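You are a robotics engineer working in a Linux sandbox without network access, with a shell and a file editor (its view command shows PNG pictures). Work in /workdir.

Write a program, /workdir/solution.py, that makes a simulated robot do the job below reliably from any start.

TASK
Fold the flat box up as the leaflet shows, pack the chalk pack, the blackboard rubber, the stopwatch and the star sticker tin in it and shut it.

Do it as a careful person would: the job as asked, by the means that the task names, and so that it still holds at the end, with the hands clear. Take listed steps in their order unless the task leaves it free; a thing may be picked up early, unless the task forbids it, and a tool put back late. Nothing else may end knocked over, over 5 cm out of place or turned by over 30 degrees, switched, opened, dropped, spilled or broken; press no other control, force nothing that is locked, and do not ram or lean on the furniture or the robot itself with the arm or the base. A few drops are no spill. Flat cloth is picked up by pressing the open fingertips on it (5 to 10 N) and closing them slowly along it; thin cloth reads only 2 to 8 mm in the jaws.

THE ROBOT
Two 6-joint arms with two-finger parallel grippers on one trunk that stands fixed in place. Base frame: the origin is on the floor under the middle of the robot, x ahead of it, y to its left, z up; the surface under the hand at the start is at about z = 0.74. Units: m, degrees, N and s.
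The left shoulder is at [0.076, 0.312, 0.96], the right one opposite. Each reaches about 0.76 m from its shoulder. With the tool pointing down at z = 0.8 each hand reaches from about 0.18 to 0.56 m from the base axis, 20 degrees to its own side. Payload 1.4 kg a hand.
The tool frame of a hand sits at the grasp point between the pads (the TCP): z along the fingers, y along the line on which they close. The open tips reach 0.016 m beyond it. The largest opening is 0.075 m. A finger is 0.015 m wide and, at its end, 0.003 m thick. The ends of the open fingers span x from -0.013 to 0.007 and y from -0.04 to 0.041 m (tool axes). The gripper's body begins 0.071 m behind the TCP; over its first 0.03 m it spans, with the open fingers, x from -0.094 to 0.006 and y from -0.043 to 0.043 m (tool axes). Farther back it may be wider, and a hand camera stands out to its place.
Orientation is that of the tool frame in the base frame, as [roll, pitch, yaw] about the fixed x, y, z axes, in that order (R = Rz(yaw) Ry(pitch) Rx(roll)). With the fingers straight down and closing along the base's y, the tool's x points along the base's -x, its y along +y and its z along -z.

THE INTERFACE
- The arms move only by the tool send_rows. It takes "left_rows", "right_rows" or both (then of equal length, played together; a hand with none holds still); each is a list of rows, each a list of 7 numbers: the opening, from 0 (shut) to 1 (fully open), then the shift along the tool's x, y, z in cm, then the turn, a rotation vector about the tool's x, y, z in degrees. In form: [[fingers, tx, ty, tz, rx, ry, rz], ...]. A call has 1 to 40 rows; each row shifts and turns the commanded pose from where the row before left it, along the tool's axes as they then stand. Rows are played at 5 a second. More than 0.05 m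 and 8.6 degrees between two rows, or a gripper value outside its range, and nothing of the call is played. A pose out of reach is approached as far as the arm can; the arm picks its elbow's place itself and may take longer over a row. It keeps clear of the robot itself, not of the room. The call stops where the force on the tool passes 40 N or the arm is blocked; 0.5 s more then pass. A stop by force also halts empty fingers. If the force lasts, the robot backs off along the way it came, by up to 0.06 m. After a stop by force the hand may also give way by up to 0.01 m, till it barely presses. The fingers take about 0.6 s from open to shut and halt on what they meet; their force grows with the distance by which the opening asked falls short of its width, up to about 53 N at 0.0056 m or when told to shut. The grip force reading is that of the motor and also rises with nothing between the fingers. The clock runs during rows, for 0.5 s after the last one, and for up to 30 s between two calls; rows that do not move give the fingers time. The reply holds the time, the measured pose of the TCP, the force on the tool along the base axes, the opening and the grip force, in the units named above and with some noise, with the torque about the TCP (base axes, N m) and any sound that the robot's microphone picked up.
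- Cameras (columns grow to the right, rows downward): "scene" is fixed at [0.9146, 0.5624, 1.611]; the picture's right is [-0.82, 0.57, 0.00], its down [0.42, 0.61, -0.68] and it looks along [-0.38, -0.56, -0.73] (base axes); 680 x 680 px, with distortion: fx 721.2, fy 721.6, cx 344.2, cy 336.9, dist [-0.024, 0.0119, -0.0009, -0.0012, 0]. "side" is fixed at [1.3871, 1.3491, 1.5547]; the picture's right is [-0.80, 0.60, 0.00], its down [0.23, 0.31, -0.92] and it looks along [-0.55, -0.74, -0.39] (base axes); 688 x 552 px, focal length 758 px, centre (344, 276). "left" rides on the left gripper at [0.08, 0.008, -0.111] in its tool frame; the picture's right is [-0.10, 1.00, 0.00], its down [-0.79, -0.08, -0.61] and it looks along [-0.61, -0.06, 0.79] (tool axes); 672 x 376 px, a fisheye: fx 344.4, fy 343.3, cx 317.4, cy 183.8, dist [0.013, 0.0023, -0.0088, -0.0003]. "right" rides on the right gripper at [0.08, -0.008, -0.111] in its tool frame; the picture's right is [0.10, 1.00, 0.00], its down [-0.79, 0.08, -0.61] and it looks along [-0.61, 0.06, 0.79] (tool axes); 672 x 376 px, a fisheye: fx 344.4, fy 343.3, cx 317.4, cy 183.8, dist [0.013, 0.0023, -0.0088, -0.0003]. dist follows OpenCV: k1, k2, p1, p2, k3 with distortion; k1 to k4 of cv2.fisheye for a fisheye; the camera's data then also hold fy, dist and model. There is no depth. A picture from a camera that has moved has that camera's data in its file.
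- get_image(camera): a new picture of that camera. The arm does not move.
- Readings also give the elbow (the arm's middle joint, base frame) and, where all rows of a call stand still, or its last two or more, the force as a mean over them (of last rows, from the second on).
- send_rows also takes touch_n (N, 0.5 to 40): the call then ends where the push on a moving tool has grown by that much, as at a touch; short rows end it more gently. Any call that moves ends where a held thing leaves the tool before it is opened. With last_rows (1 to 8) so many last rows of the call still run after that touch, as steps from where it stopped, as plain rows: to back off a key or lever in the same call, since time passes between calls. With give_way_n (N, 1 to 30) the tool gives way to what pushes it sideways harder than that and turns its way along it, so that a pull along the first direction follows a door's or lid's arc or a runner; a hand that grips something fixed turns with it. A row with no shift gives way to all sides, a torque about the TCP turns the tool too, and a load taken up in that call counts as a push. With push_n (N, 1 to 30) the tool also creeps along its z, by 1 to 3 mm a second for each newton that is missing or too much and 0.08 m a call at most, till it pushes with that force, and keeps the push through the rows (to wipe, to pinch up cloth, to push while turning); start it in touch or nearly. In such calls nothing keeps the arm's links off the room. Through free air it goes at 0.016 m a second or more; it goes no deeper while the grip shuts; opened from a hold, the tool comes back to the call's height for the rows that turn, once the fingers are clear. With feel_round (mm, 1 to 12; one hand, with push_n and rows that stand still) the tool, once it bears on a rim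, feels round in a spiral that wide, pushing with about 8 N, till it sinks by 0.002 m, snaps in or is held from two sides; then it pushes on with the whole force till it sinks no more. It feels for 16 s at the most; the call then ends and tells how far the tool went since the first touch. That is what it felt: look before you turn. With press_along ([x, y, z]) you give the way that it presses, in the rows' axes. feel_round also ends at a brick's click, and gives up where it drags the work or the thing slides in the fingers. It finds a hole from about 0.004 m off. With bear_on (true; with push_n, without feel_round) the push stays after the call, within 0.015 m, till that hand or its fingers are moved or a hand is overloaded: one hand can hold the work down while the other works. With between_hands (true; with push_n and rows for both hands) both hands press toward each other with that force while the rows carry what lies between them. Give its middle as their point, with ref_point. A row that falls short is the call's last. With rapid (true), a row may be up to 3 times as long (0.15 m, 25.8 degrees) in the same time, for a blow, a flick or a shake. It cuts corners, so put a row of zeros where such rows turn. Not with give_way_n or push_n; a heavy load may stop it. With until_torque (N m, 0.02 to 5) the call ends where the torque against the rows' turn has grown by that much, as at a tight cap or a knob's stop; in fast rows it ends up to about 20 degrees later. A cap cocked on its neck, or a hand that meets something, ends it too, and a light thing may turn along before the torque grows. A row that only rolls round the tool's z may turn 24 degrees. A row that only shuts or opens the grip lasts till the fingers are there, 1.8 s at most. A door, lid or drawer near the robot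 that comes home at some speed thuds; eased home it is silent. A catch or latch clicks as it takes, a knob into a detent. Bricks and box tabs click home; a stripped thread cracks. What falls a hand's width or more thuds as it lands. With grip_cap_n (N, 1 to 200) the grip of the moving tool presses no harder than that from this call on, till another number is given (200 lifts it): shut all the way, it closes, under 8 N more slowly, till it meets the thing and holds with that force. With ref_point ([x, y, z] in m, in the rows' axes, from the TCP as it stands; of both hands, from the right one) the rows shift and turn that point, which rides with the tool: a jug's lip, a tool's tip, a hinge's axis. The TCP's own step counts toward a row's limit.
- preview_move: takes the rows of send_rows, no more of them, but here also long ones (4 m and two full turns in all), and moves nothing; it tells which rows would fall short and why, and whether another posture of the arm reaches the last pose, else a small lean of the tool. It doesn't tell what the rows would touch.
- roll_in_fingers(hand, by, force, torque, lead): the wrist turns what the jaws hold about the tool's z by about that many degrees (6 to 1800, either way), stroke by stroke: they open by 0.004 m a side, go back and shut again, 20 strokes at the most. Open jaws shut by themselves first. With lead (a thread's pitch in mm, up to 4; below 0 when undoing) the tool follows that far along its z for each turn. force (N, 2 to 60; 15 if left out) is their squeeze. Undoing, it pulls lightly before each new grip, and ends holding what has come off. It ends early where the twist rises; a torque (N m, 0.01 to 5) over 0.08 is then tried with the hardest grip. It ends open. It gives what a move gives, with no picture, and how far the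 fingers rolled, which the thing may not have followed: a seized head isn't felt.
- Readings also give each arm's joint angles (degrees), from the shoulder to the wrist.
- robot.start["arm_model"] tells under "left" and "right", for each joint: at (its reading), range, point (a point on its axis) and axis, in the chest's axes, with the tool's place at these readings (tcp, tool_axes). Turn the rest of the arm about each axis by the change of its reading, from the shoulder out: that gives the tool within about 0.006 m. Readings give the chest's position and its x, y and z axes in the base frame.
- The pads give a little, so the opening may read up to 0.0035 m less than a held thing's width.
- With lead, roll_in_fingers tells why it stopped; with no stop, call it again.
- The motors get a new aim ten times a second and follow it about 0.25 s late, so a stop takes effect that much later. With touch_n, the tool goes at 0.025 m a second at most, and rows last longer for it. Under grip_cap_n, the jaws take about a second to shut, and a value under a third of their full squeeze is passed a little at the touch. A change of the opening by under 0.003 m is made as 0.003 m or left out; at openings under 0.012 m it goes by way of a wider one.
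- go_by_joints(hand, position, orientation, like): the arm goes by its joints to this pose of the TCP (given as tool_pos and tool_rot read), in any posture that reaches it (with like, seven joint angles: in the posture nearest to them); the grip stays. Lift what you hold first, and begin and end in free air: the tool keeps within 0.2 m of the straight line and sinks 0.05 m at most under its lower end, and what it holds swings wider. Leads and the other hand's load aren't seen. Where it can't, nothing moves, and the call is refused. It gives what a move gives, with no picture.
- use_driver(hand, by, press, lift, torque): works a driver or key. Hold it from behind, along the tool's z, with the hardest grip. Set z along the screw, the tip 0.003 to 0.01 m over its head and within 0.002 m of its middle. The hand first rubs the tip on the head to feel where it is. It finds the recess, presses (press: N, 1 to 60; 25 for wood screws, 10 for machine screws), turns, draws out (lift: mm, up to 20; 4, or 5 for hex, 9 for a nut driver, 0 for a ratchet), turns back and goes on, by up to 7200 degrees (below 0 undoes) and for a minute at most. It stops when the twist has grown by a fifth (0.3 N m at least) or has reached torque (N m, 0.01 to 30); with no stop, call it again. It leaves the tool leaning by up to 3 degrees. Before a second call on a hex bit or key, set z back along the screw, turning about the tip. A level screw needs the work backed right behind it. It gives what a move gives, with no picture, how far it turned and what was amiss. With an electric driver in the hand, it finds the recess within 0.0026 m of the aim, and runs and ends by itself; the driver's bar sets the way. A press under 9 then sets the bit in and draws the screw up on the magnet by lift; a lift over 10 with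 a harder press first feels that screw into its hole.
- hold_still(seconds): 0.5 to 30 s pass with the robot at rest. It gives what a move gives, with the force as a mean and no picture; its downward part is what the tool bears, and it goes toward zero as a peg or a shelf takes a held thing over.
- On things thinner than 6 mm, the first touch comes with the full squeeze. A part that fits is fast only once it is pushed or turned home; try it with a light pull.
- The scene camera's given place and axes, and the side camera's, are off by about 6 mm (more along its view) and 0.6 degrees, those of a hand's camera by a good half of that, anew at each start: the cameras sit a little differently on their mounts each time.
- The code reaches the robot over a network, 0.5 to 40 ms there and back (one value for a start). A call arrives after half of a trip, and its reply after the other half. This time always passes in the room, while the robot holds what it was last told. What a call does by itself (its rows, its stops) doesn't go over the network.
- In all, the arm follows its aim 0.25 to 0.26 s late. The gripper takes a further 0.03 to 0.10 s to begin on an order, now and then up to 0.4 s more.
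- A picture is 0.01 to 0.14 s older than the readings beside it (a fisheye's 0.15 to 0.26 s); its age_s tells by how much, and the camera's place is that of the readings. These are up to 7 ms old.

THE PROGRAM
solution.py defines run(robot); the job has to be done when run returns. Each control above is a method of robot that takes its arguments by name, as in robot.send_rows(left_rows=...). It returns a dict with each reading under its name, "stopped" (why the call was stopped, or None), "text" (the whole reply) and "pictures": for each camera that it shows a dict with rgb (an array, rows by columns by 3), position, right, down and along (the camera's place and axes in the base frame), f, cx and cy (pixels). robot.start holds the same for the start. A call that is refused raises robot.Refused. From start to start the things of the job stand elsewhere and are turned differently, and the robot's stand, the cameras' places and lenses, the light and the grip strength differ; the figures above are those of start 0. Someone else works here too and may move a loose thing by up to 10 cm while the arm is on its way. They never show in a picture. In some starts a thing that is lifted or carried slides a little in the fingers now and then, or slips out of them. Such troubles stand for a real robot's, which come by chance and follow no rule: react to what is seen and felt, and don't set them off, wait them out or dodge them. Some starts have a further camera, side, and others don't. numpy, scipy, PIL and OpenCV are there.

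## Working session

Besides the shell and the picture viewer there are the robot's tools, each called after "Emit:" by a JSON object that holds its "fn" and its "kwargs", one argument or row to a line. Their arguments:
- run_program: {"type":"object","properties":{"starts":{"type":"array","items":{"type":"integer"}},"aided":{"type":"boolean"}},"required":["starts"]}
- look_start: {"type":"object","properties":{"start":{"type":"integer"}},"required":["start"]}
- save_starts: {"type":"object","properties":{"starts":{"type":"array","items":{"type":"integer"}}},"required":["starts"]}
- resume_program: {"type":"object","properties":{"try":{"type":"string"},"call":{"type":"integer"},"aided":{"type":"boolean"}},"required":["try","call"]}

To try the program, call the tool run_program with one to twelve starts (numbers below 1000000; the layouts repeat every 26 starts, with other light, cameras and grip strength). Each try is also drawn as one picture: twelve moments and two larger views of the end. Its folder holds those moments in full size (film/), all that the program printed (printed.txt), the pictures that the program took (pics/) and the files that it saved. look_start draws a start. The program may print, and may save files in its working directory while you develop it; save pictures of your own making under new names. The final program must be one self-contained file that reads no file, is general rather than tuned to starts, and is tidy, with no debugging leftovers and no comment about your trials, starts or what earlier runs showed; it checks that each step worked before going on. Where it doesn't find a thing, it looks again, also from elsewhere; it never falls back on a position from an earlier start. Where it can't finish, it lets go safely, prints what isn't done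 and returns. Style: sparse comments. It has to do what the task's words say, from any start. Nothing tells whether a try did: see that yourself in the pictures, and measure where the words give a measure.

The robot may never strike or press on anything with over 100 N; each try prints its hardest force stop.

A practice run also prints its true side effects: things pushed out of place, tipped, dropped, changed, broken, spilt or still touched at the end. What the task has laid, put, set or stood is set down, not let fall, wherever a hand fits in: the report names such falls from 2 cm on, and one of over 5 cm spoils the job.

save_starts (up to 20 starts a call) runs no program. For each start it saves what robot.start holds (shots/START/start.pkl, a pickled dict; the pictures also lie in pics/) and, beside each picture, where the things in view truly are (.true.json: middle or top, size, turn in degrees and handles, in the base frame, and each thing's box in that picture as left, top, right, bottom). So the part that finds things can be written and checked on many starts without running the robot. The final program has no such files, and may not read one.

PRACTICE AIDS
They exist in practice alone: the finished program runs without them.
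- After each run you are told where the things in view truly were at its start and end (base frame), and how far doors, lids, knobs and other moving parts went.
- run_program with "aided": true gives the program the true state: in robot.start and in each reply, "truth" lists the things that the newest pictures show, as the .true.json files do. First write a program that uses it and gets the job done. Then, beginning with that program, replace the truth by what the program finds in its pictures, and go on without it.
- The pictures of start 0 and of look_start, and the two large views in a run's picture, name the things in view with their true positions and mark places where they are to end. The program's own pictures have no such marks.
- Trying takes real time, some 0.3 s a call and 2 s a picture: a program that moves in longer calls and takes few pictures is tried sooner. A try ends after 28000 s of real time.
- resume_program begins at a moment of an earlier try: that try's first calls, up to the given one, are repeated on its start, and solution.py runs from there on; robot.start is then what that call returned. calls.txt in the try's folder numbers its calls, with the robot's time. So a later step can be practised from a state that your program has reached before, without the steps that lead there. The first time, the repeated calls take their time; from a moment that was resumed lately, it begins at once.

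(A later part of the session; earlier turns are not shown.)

```bash
cd /workdir && cat core.py
```

```text
import copy
import heapq
import re
from collections import Counter
from contextlib import suppress
from itertools import product

import numpy as np
import cv2
from scipy import ndimage
from scipy.optimize import least_squares
from scipy.spatial.transform import Rotation

X, Y, Z = np.eye(3)
MM = 0.001


def turn(axis, degrees):
    return spin(np.asarray(axis, float) * np.radians(degrees))


def spin(v):
    return cv2.Rodrigues(np.asarray(v, float))[0]


def unspin(R):
    return Rotation.from_matrix(R).as_rotvec()


def unit(v):
    return v / np.linalg.norm(v, axis=-1, keepdims=True)


def heading(degrees):
    return np.array([np.cos(np.radians(degrees)), np.sin(np.radians(degrees)), 0])


def wrap(degrees, period=360):
    return (degrees + period / 2) % period - period / 2


def attitude(camera, lean=0, toward=0):
    """Fingers down, camera side at one azimuth, then the wrist leaning toward another."""
    upright = np.column_stack([heading(camera), heading(camera - 90), -Z])
    return turn(heading(toward + 90), lean) @ upright


# ---------------------------------------------------------------- arm model

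LOW = np.radians([-148, -88, 2, -88, 2, -118])
HIGH = np.radians([173, 118, 175, 88, 178, 118])
UPPER, FORE, CRANK = 0.264, np.hypot(0.245, 0.06), np.arctan2(0.06, 0.245)
WRIST = np.array([0.044, 0, 0.1663])
STIFFNESS = np.array([80, 80, 80, 20, 12, 12.0])
BACKLASH = np.radians([0.2, 0.7, 0.5, 0.3, 0.35, 0.35])
TIP = np.array([0, 0, 0.0145])
SPAN = 0.075


def forward(side, q):
    """TCP, tool axes, and a point on and the axis of each joint; side is 1 for the left arm."""
    q = np.moveaxis(q, -1, 0)[..., None]
    out = X * np.cos(q[0]) - side * Y * np.sin(q[0])
    across = Y * np.cos(q[0]) + side * X * np.sin(q[0])

    def link(pitch):
        return out * np.cos(pitch) - Z * np.sin(pitch)

    base = 0 * out + [0.06, 0.3 * side, 0.96]
    shoulder = base + 0.02 * out
    elbow = shoulder + UPPER * link(q[1] - np.pi / 2)
    knuckle = elbow + FORE * link(q[1] + q[2] - np.pi / 2 - CRANK)
    pitch = q[1] + q[2] + q[3] - np.pi / 2
    ahead, under = link(pitch), link(pitch + np.pi / 2)
    wrist = knuckle + 0.074 * ahead
    z = ahead * np.sin(q[4]) - side * across * np.cos(q[4])
    y = across * np.sin(q[4]) + side * ahead * np.cos(q[4])
    c, s = np.cos(q[5]), -side * np.sin(q[5])
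    R = np.stack([c * under + s * y, c * y - s * under, z], -1)
    points = np.stack([base, shoulder, elbow, knuckle, wrist, wrist], -2)
    axes = np.stack([0 * out - side * Z, across, across, across, -side * under, -side * z], -2)
    return wrist + R @ WRIST, R, points, axes


def inverse(side, p, R):
    """Joint angles and the margin in degrees to the nearest limit, for any stack of poses."""
    d = p - R @ WRIST - [0.06, 0.3 * side, 0.96]
    azimuth = np.arctan2(d[..., 1], d[..., 0])
    out = np.stack([np.cos(azimuth), np.sin(azimuth), 0 * azimuth], -1)
    across = np.stack([-out[..., 1], out[..., 0], 0 * azimuth], -1)
    x, z = R[..., 0], R[..., 2]
    pitch = np.arctan2(-z[..., 2], (z * out).sum(-1))
    r = np.hypot(d[..., 0], d[..., 1]) - 0.02 - 0.074 * np.cos(pitch)
    h = d[..., 2] + 0.074 * np.sin(pitch)
    cosine = (r * r + h * h - UPPER ** 2 - FORE ** 2) / (2 * UPPER * FORE)
    bend = np.arccos(np.clip(cosine, -1, 1))
    lift = np.arctan2(r, h) - np.arctan2(FORE * np.sin(bend), UPPER + FORE * np.cos(bend))
    under = -out * np.sin(pitch)[..., None] - Z * np.cos(pitch)[..., None]
    roll = np.arctan2((np.cross(z, under) * x).sum(-1), (under * x).sum(-1))
    q = np.stack([-side * azimuth, lift, bend + CRANK, pitch + np.pi / 2 - lift - bend - CRANK,
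                  np.arccos(np.clip(-side * (z * across).sum(-1), -1, 1)), -side * roll], -1)
    margin = np.degrees(np.minimum(q - LOW, HIGH - q).min(-1))
    stretch = np.where(cosine < 1, np.degrees(bend) - 20, -20 - 200 * (cosine - 1))
    return q, np.minimum(margin, stretch)


def push_torques(side, q, point, force):
    _, _, points, axes = forward(side, q)
    return (np.cross(point[..., None, :] - points, force[..., None, :]) * axes).sum(-1)


def weight_torques(side, q):
    p, R, points, axes = forward(side, q)
    centres = np.concatenate([(points[..., 1:5, :] + points[..., 2:, :]) / 2, (p + R @ [-0.04, 0, -0.09])[..., None, :]], -2)
    levers = (np.cross(centres[..., None, :, :] - points[..., None, :], -Z) * axes[..., None, :]).sum(-1)
    return np.triu(levers, -1) @ (9.81 * np.array([1.3, 1.0, 0.45, 0.4, 0.8]))


class GiveUp(Exception):
    pass


    """A step was cut short, or things were not as it took them to be."""


class Short(Again):
    """The robot would not go all the way."""


class Aim:
    """Where the tool's point `at` is to be, with the opening and the force to push with."""

    def __init__(self, p, R, width=0.0, force=(0, 0, 0), at=TIP):
        self.p, self.R, self.width = np.array(p, float), R, width
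        self.force, self.at = np.array(force, float), np.array(at, float)

    @property
    def tcp(self):
        return self.p - self.R @ self.at

    def but(self, by=(0, 0, 0), **changes):
        fields = dict(vars(self), **changes)
        return Aim(**dict(fields, p=fields['p'] + np.asarray(by)))

    def toward(self, goal, step, degrees):
        start = self.tcp + self.R @ goal.at
        w = unspin(self.R.T @ goal.R)
        n = int(np.ceil(max(np.linalg.norm(goal.p - start) / step, np.degrees(np.linalg.norm(w)) / degrees,
                            np.linalg.norm(goal.force - self.force) / 6, 0.5)))
        return [Aim(start + (goal.p - start) * t, self.R @ spin(w * t), self.width + (goal.width - self.width) * t,
                    self.force + (goal.force - self.force) * t, goal.at) for t in np.arange(1, n + 1) / n]


def camera_pose(picture):
    return np.array(picture['position']), np.column_stack([picture[k] for k in ('right', 'down', 'along')])


class Arm:
    def __init__(self, bot, name):
        self.bot, self.name = bot, name
        self.side = 1 if name == 'left' else -1
        self.busy, self.load = False, np.zeros((0, 3))  # the load's outline in the tool's axes
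        self.errors = np.zeros(18)  # joint offsets, the camera's shift and turn, the joints' sag per N m
        self.adopt(self.width)
        picture = bot.reply.get('pictures', {}).get(name)
        if picture:
            (p, R), (position, axes) = self.read_pose(), camera_pose(picture)
            self.mount = R.T @ (position - p), R.T @ axes

    def read(self, key):
        return np.array(self.bot.reply[f'{self.name}_{key}'])

    @property
    def width(self):
        return float(self.read('grip_width'))

    def read_pose(self):
        return self.read('tool_pos'), Rotation.from_euler('xyz', self.read('tool_rot'), degrees=True).as_matrix()

    def joints(self):
        return inverse(self.side, *self.read_pose())[0]

    def offsets(self, q):
        return self.errors[:6] + self.errors[12:] * weight_torques(self.side, q)

    def pose(self):
        q = self.joints()
        return forward(self.side, q + self.offsets(q))[:2]

    def joints_of(self, camera):
        R = camera[1] @ self.mount[1].T
        return inverse(self.side, camera[0] - R @ self.mount[0], R)[0]

    def mounted(self, errors):
        return self.mount[0] + errors[6:9], spin(errors[9:12]) @ self.mount[1]

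    def camera(self, q, errors):
        p, R = forward(self.side, q + errors[:6] + errors[12:] * weight_torques(self.side, q))[:2]
        position, axes = self.mounted(errors)
        return p + R @ position, R @ axes

    def tip(self, at=TIP):
        p, R = self.pose()
        return p + R @ at

    def adopt(self, width):
        """Take the measured pose as the commanded one, as the robot does after a stop."""
        self.q, self.slack, self.bias = self.joints(), np.zeros(6), np.zeros(6)
        self.command = self.read_pose()
        self.aim = Aim(self.tip(), self.pose()[1], width)

    def motor_joints(self, q):
        return q - self.offsets(q - self.errors[:6])

    def command_for(self, aim):
        true = inverse(self.side, aim.tcp, aim.R)[0]
        q = self.motor_joints(true)
        self.slack = np.clip(self.slack + (q - self.q) / np.radians(0.25), -1, 1)
        self.q, self.aim = q, aim
        torques = push_torques(self.side, true, aim.p, aim.force)
        q = q + self.slack * BACKLASH + self.bias + torques / STIFFNESS
        return forward(self.side, q + np.clip(np.clip(q, LOW, HIGH) - q, -0.12, 0.12))[:2]

    def trace(self, aims, step, degrees):
        path = [self.aim]
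        for aim in aims:
            path += path[-1].toward(aim, step, degrees)
        return path[1:]

    def move(self, *aims, **options):
        self.bot.move({self: aims}, **options)

    def follow(self, *aims, stride=2, most=8, **options):
        """Move in short calls, leaning against whatever holds the soft joints back, by up to `most` N."""
        cap = most * np.array([0.5, 0.5, 0.4, 0.25, 0.18, 0.06]) / STIFFNESS
        for i in range(0, len(aims), stride):
            self.move(*aims[i:i + stride], **options)
            self.bias = np.clip(self.bias + 0.7 * (self.q - self.joints()), -cap, cap)

    def relax(self):
        self.bias = np.zeros(6)


class Bot:
    def __init__(self, robot):
        self.robot, self.reply, self.clicks = robot, robot.start, 0
        self.left, self.right = Arm(self, 'left'), Arm(self, 'right')

    def call(self, control, **arguments):
        reply = getattr(self.robot, control)(**arguments)
        self.clicks += ' '.join(re.findall('heard.*', reply['text'])).count('click')
        if 'left_tool_pos' in reply:
            self.reply = reply
        return reply

    def wait(self, seconds):
        while seconds >= 0.5:
            self.call('hold_still', seconds=float(min(seconds, 30)))
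            seconds -= 30

    def rows(self, paths):
        """Per row, each arm's numbers and the state that they leave it in."""
        rows = []
        for i in range(max(map(len, paths.values()))):
            goals = {arm: arm.command_for(path[min(i, len(path) - 1)]) for arm, path in paths.items()}
            steps = {arm: (p - arm.command[0], unspin(arm.command[1].T @ R)) for arm, (p, R) in goals.items()}
            n = int(np.ceil(max(max(np.linalg.norm(d) / 0.048, np.linalg.norm(w) / 0.145, 1) for d, w in steps.values())))
            for _ in range(n):
                rows.append({})
                for arm, (d, w) in steps.items():
                    p, R = arm.command
                    grip = float(np.clip(arm.aim.width / SPAN, 0, 1))
                    arm.command = p + d / n, R @ spin(w / n)
                    rows[-1][arm] = [grip, *(100 * R.T @ d / n).tolist(), *np.degrees(w / n).tolist()], dict(vars(arm))
        return rows

    def move(self, aims, step=0.02, degrees=6, persist=0, **options):
        """Play the paths together, as far as they are in reach; `persist` times, go on after a stop."""
        def named(rows):
            return {f'{arm.name}_rows': [row[arm][0] for row in rows] for arm in aims}

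        played = {arm: (None, dict(vars(arm))) for arm in aims}
        rows = self.rows({arm: arm.trace(path, step, degrees) for arm, path in aims.items()})
        for i in range(0, len(rows), 40):
            part = rows[i:i + 40]
            text = self.call('preview_move', **named(part))['text']
            short = [int(n) for n in re.findall(r'fall short\D*(\d+)', text)]
            part = part[:max(min(short) - 1, 0)] if short else part
            if part:
                played = part[-1]
                stopped = self.call('send_rows', **named(part), **options)['stopped']
                if stopped:
                    goals = {arm: [arm.aim] for arm in (self.left, self.right) if arm.busy or arm in aims}
                    for arm in self.left, self.right:
                        arm.adopt((played[arm][1]['aim'] if arm in aims else arm.aim).width)
                    if persist:
                        return self.move(goals, step, degrees, persist - 1, **options)
                    raise Again(stopped)
            if short:
                for arm in aims:
                    vars(arm).update(played[arm][1])
                raise Short(text)
```

```bash
cd /workdir && cat job.py
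```

```text
# ---------------------------------------------------------------- choosing moves

HOVER = 0.06 * Z


def natural(arm, p, lean=0, twist=0):
    """The camera and the lean toward the arm's own base."""
    inward = np.degrees(np.arctan2(0.3 * arm.side - p[1], 0.06 - p[0]))
    return attitude(inward + twist, lean, inward)


def lean_of(aim):
    return np.degrees(np.arccos(np.clip(-aim.R[2, 2], -1, 1)))


def margins(arm, paths, obstacles=(), other=None):
    """The least room along each of some equally long paths."""
    sweep = Sweep(arm, [aim for path in paths for aim in path])
    room = np.min([sweep.room] + [sweep.gap_from(thing) for thing in obstacles], 0)
    if other:
        room = np.minimum(room, sweep.gap_to(other))
    return room.reshape(len(paths), -1).min(1)


def about(aim, p, axis, degrees):
    Q = turn(axis, degrees)
    return aim.but(p=p + Q @ (aim.p - p), R=Q @ aim.R)


def carried(aim, old, new):
    Q = turn(Z, new.yaw - old.yaw)
    return aim.but(p=new.origin + Q @ (aim.p - old.origin), R=Q @ aim.R)


def between(old, new, share):
    return old.at(old.origin + (new.origin - old.origin) * share, old.yaw + wrap(new.yaw - old.yaw) * share)


def slack(aim):
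    return aim.but(force=np.zeros(3))


def backed(aim, distance, **changes):
    return slack(aim).but(-distance * aim.R[:, 2], **changes)


def widths(aim, *mm):
    return [aim.but(width=w * MM) for w in mm]


# ---------------------------------------------------------------- looking


class Station:
    """The robot with what it knows of the box, the table and the tray."""

    def __init__(self, robot):
        self.bot = Bot(robot)
        self.arms = self.left, self.right = self.bot.left, self.bot.right
        self.box = Box([0.4, -0.1, TABLE], -120)
        self.scene = View(robot.start['pictures']['scene'])
        self.lenses = {arm: View(robot.start['pictures'][arm.name]) for arm in self.arms}
        self.table = self.tray = None
        self.outcomes, self.goes = [{}], Counter()
        self.chance = np.random.default_rng(0)

    def other(self, arm):
        return self.right if arm is self.left else self.left

    @property
    def around(self):
        return [thing for thing in (self.table, self.tray and Grown(self.tray, 0.012)) if thing]

    def go(self, goals, *more):
        berth = 0
        for chance in (None, self.chance, self.chance, self.chance):
            try:
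                if travel(self.bot, goals, [self.box, *self.around, *more], berth, chance):
                    return
            except Short as reason:
                self.note(reason)
                berth = 0.03
        raise Again('no free way for the arms')

    def note(self, *what):
        pass

    def scene_view(self):
        view = View(self.bot.call('get_image', camera='scene')['pictures']['scene'])
        view.pose = self.scene.pose
        return view

    def hand_view(self, arm):
        self.bot.wait(0.5)
        view = View(self.bot.call('get_image', camera=arm.name)['pictures'][arm.name])
        view.joints = arm.joints_of(view.pose)
        view.pose = arm.camera(view.joints, arm.errors)
        return view

    def in_sight(self, arm, aims, points):
        """How many of the points the hand's camera has in its picture, clear of the fingers, at each aim."""
        lens, counts = self.lenses[arm], []
        for aim in aims:
            pose = aim.tcp + aim.R @ arm.mount[0], aim.R @ arm.mount[1]
            u, v = (lens.project(points, pose) / lens.rgb.shape[1::-1]).T
            near = np.linalg.norm(points - pose[0], axis=1) < 0.45
            counts.append((near & (np.abs(u - 0.5) < 0.47) & (v > 0.03) & (v < 0.7)).sum())
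        return np.array(counts)

    def viewpoints(self, arm, points):
        """Poses from which the hand's camera shows a good part of the points, the best first."""
        aims = []
        for _ in range(700):
            p = np.r_[points.mean(0)[:2] + self.chance.uniform(-0.22, 0.22, 2), TABLE + self.chance.uniform(0.08, 0.19)]
            aims.append(Aim(p, attitude(*self.chance.uniform(0, [360, 35, 360])), arm.aim.width))
        free = margins(arm, [[aim] for aim in aims], [Grown(thing, 0.015) for thing in [self.box, *self.around]]) > 0.022
        aims = [aim for aim, ok in zip(aims, free) if ok and aim.p[0] > 0.2]
        counts = self.in_sight(arm, aims, points)
        return [aims[i] for i in np.argsort(-counts) if counts[i] > 0.45 * counts.max()]

    def stand_aside(self, points, arms=None):
        """Park the arms where they hide least of the points from the scene camera."""
        eye, goals = self.scene.pose[0], {}
        for arm in arms or self.arms:
            places = parking(arm)[:3]
            balls = Sweep(arm, places).balls
            shadows = eye + (balls - eye) * ((eye[2] - TABLE) / (eye[2] - balls[..., 2:]))
            hidden = (np.linalg.norm(shadows[:, :, None] - points, axis=-1).min(1) < 0.07).mean(1)
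            there = np.array([np.linalg.norm(place.p - arm.aim.p) < 0.01 for place in places])
            goals[arm] = places[np.argmin(hidden + [0.04, 0, 0.06] - 0.07 * there)]
        self.go(goals)

    def edge_points(self, names=NAMES):
        R, t = panel_frames(self.box)
        return (np.einsum('nij,nj->ni', R[OWNER], SPOTS * MM) + t[OWNER])[belongs(names)]

    def find_blank(self):
        """Look for the flat blank with the scene camera, and with the hands' if that fails."""
        views = [self.scene]
        for attempt in range(5):
            if attempt:
                arm = self.arms[attempt % 2]
                self.go({arm: parking(arm)[1 + attempt // 2].but(R=natural(arm, parking(arm)[1 + attempt // 2].p))})
                views.append(self.hand_view(arm))
            else:
                self.stand_aside(self.edge_points())
                views.append(self.scene_view())
            box = search(views[-1], Box([0.4, 0, TABLE], 0), 0.36, range(0, 360, 2))[1]
            pose = views[-1].pose
            good, views[-1].pose = Fix(views[-1], box).good, pose
            if good:
                self.box, self.tray = box, TRAY.at((0.5, 0.1, TABLE), 0).found(views, 0.55)[0]
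                self.table = Table(views, box, self.tray)
                return views
        raise GiveUp('the flat box is nowhere to be seen')

    def tour(self, arm, count=9):
        """Picture the flat blank from postures that differ as much as they can."""
        aims = self.viewpoints(arm, self.edge_points())
        joints = np.array([inverse(arm.side, aim.tcp, aim.R)[0] for aim in aims]) * [2, 1.5, 1.5, 1, 1.3, 0.6]
        chosen = [0] if aims else []
        while len(chosen) < min(count, len(aims)):
            chosen.append(np.linalg.norm(joints[:, None] - joints[chosen], axis=-1).min(1).argmax())
        fixes = []
        while chosen:
            nearest = min(chosen, key=lambda i: np.abs(inverse(arm.side, aims[i].tcp, aims[i].R)[0] - arm.q).max())
            chosen.remove(nearest)
            with suppress(Again):
                self.go({arm: aims[nearest].but(width=SPAN)})
                view = self.hand_view(arm)
                fixes.append((view.joints, Fix(view, self.box)))
        self.stand_aside(self.edge_points(), [arm])
        return fixes

    def survey(self):
        """Find the blank, and use it to learn where the hands and the cameras really are."""
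        given = self.scene.pose
        for _ in range(3):
            self.scene.pose = given
            views = self.find_blank()
            fixes = {arm: self.tour(arm) for arm in self.arms}
            scene = self.scene_view()
            now = search(scene, self.box, 0.12, range(-20, 21, 2))[1]
            before = search(views[1], self.box, 0.04, range(-4, 5, 2))[1]
            if np.linalg.norm(now.origin - before.origin) > 0.007 or min(sum(f.good for _, f in own) for own in fixes.values()) < 5:
                continue
            self.box = calibrate(self.box, Fix(scene, now), fixes)
            for arm, own in fixes.items():
                arm.aim = Aim(arm.tip(), arm.pose()[1], SPAN)
                for q, fix in own:
                    fix.view.pose = arm.camera(q, arm.errors)
                    views.append(fix.view)
            Q = turn(Z, self.box.yaw - now.yaw)
            scene.pose = self.box.origin + Q @ (given[0] - now.origin), Q @ given[1]
            resect(scene, self.box, SCENE_DOUBT, (8, 5, 3, 3))
            views[0].pose = views[1].pose = scene.pose
            self.scene, self.tray = scene, self.tray.found(views + [scene], 0.15)[0]
            self.table = Table(views + [scene], self.box, self.tray)
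            return
        raise GiveUp('the cameras could not be squared with the flat box')

    def glance(self):
        return [self.scene_view()] + [self.hand_view(arm) for arm in self.arms
                                      if self.in_sight(arm, [arm.aim], self.edge_points())[0] > 20]

    def expect(self, *outcomes):
        """In each outcome, the likeliest first, folds come to some angle give or take some degrees; its first fold matters most."""
        self.outcomes = outcomes
        self.box = self.box.folded({name: angle for name, (angle, _) in outcomes[0].items()})

    def fit(self, views, place):
        """The outcome that fits best: the share of its edges that were found, the box, and what is still vague."""
        fits = []
        for folds in self.outcomes:
            doubts = {name: doubt for name, (_, doubt) in folds.items() if doubt}
            box, share, spread = track(views, place.folded({name: angle for name, (angle, _) in folds.items()}), doubts)
            vague = [name for name in list(doubts)[:1] if spread[name] > max(3, doubts[name] / 8)]
            fits.append((share * (spread['place'] < 2), box, vague))
        return max(fits, key=lambda fit: fit[0])

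    def look(self):
        """Find the box and its doubtful folds anew, from elsewhere if need be."""
        views = self.glance()
        for attempt in range(6):
            share, box, vague = fit = self.fit(views, self.box)
            if share < 0.6 and attempt:
                moved = search(views[0], self.box, 0.14 * attempt, range(-30 * attempt, 30 * attempt + 1, 2))[1]
                share, box, vague = max(fit, self.fit(views, moved), key=lambda fit: fit[0])
            if share > 0.6 and (not vague or attempt > 2):
                self.box, self.outcomes = box, [{}]
                return
            if share > 0.6:
                self.box = self.box.at(box.origin, box.yaw)
            with suppress(Again):
                if attempt == 0:
                    self.stand_aside(self.edge_points())
                    views[0] = self.scene_view()
                else:
                    arm = self.arms[attempt % 2]
                    for aim in self.viewpoints(arm, self.edge_points(vague or NAMES))[:1]:
                        self.go({arm: aim})
                        views.append(self.hand_view(arm))
        raise GiveUp('the box is out of sight')

    def approach(self, goals, *more):
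        """Go to where a step begins, and make sure that the box has stayed where it was."""
        self.go(goals, *more)
        self.confirm(goals, *more)

    def confirm(self, goals, *more):
        arm = max(goals, key=lambda arm: self.in_sight(arm, [arm.aim], self.edge_points())[0])
        edges = Edges(self.hand_view(arm), self.box).match(4)
        if edges.found.sum() < 0.55 * edges.seen.sum() + 4:
            before = self.box
            self.look()
            if np.abs(before.local(self.box.point((0, 100, 0))) - [0, 100, 0]).max() > 3 or abs(before.yaw - self.box.yaw) > 1.5:
                raise Again('the box has moved')
            self.go(goals, *more)
```

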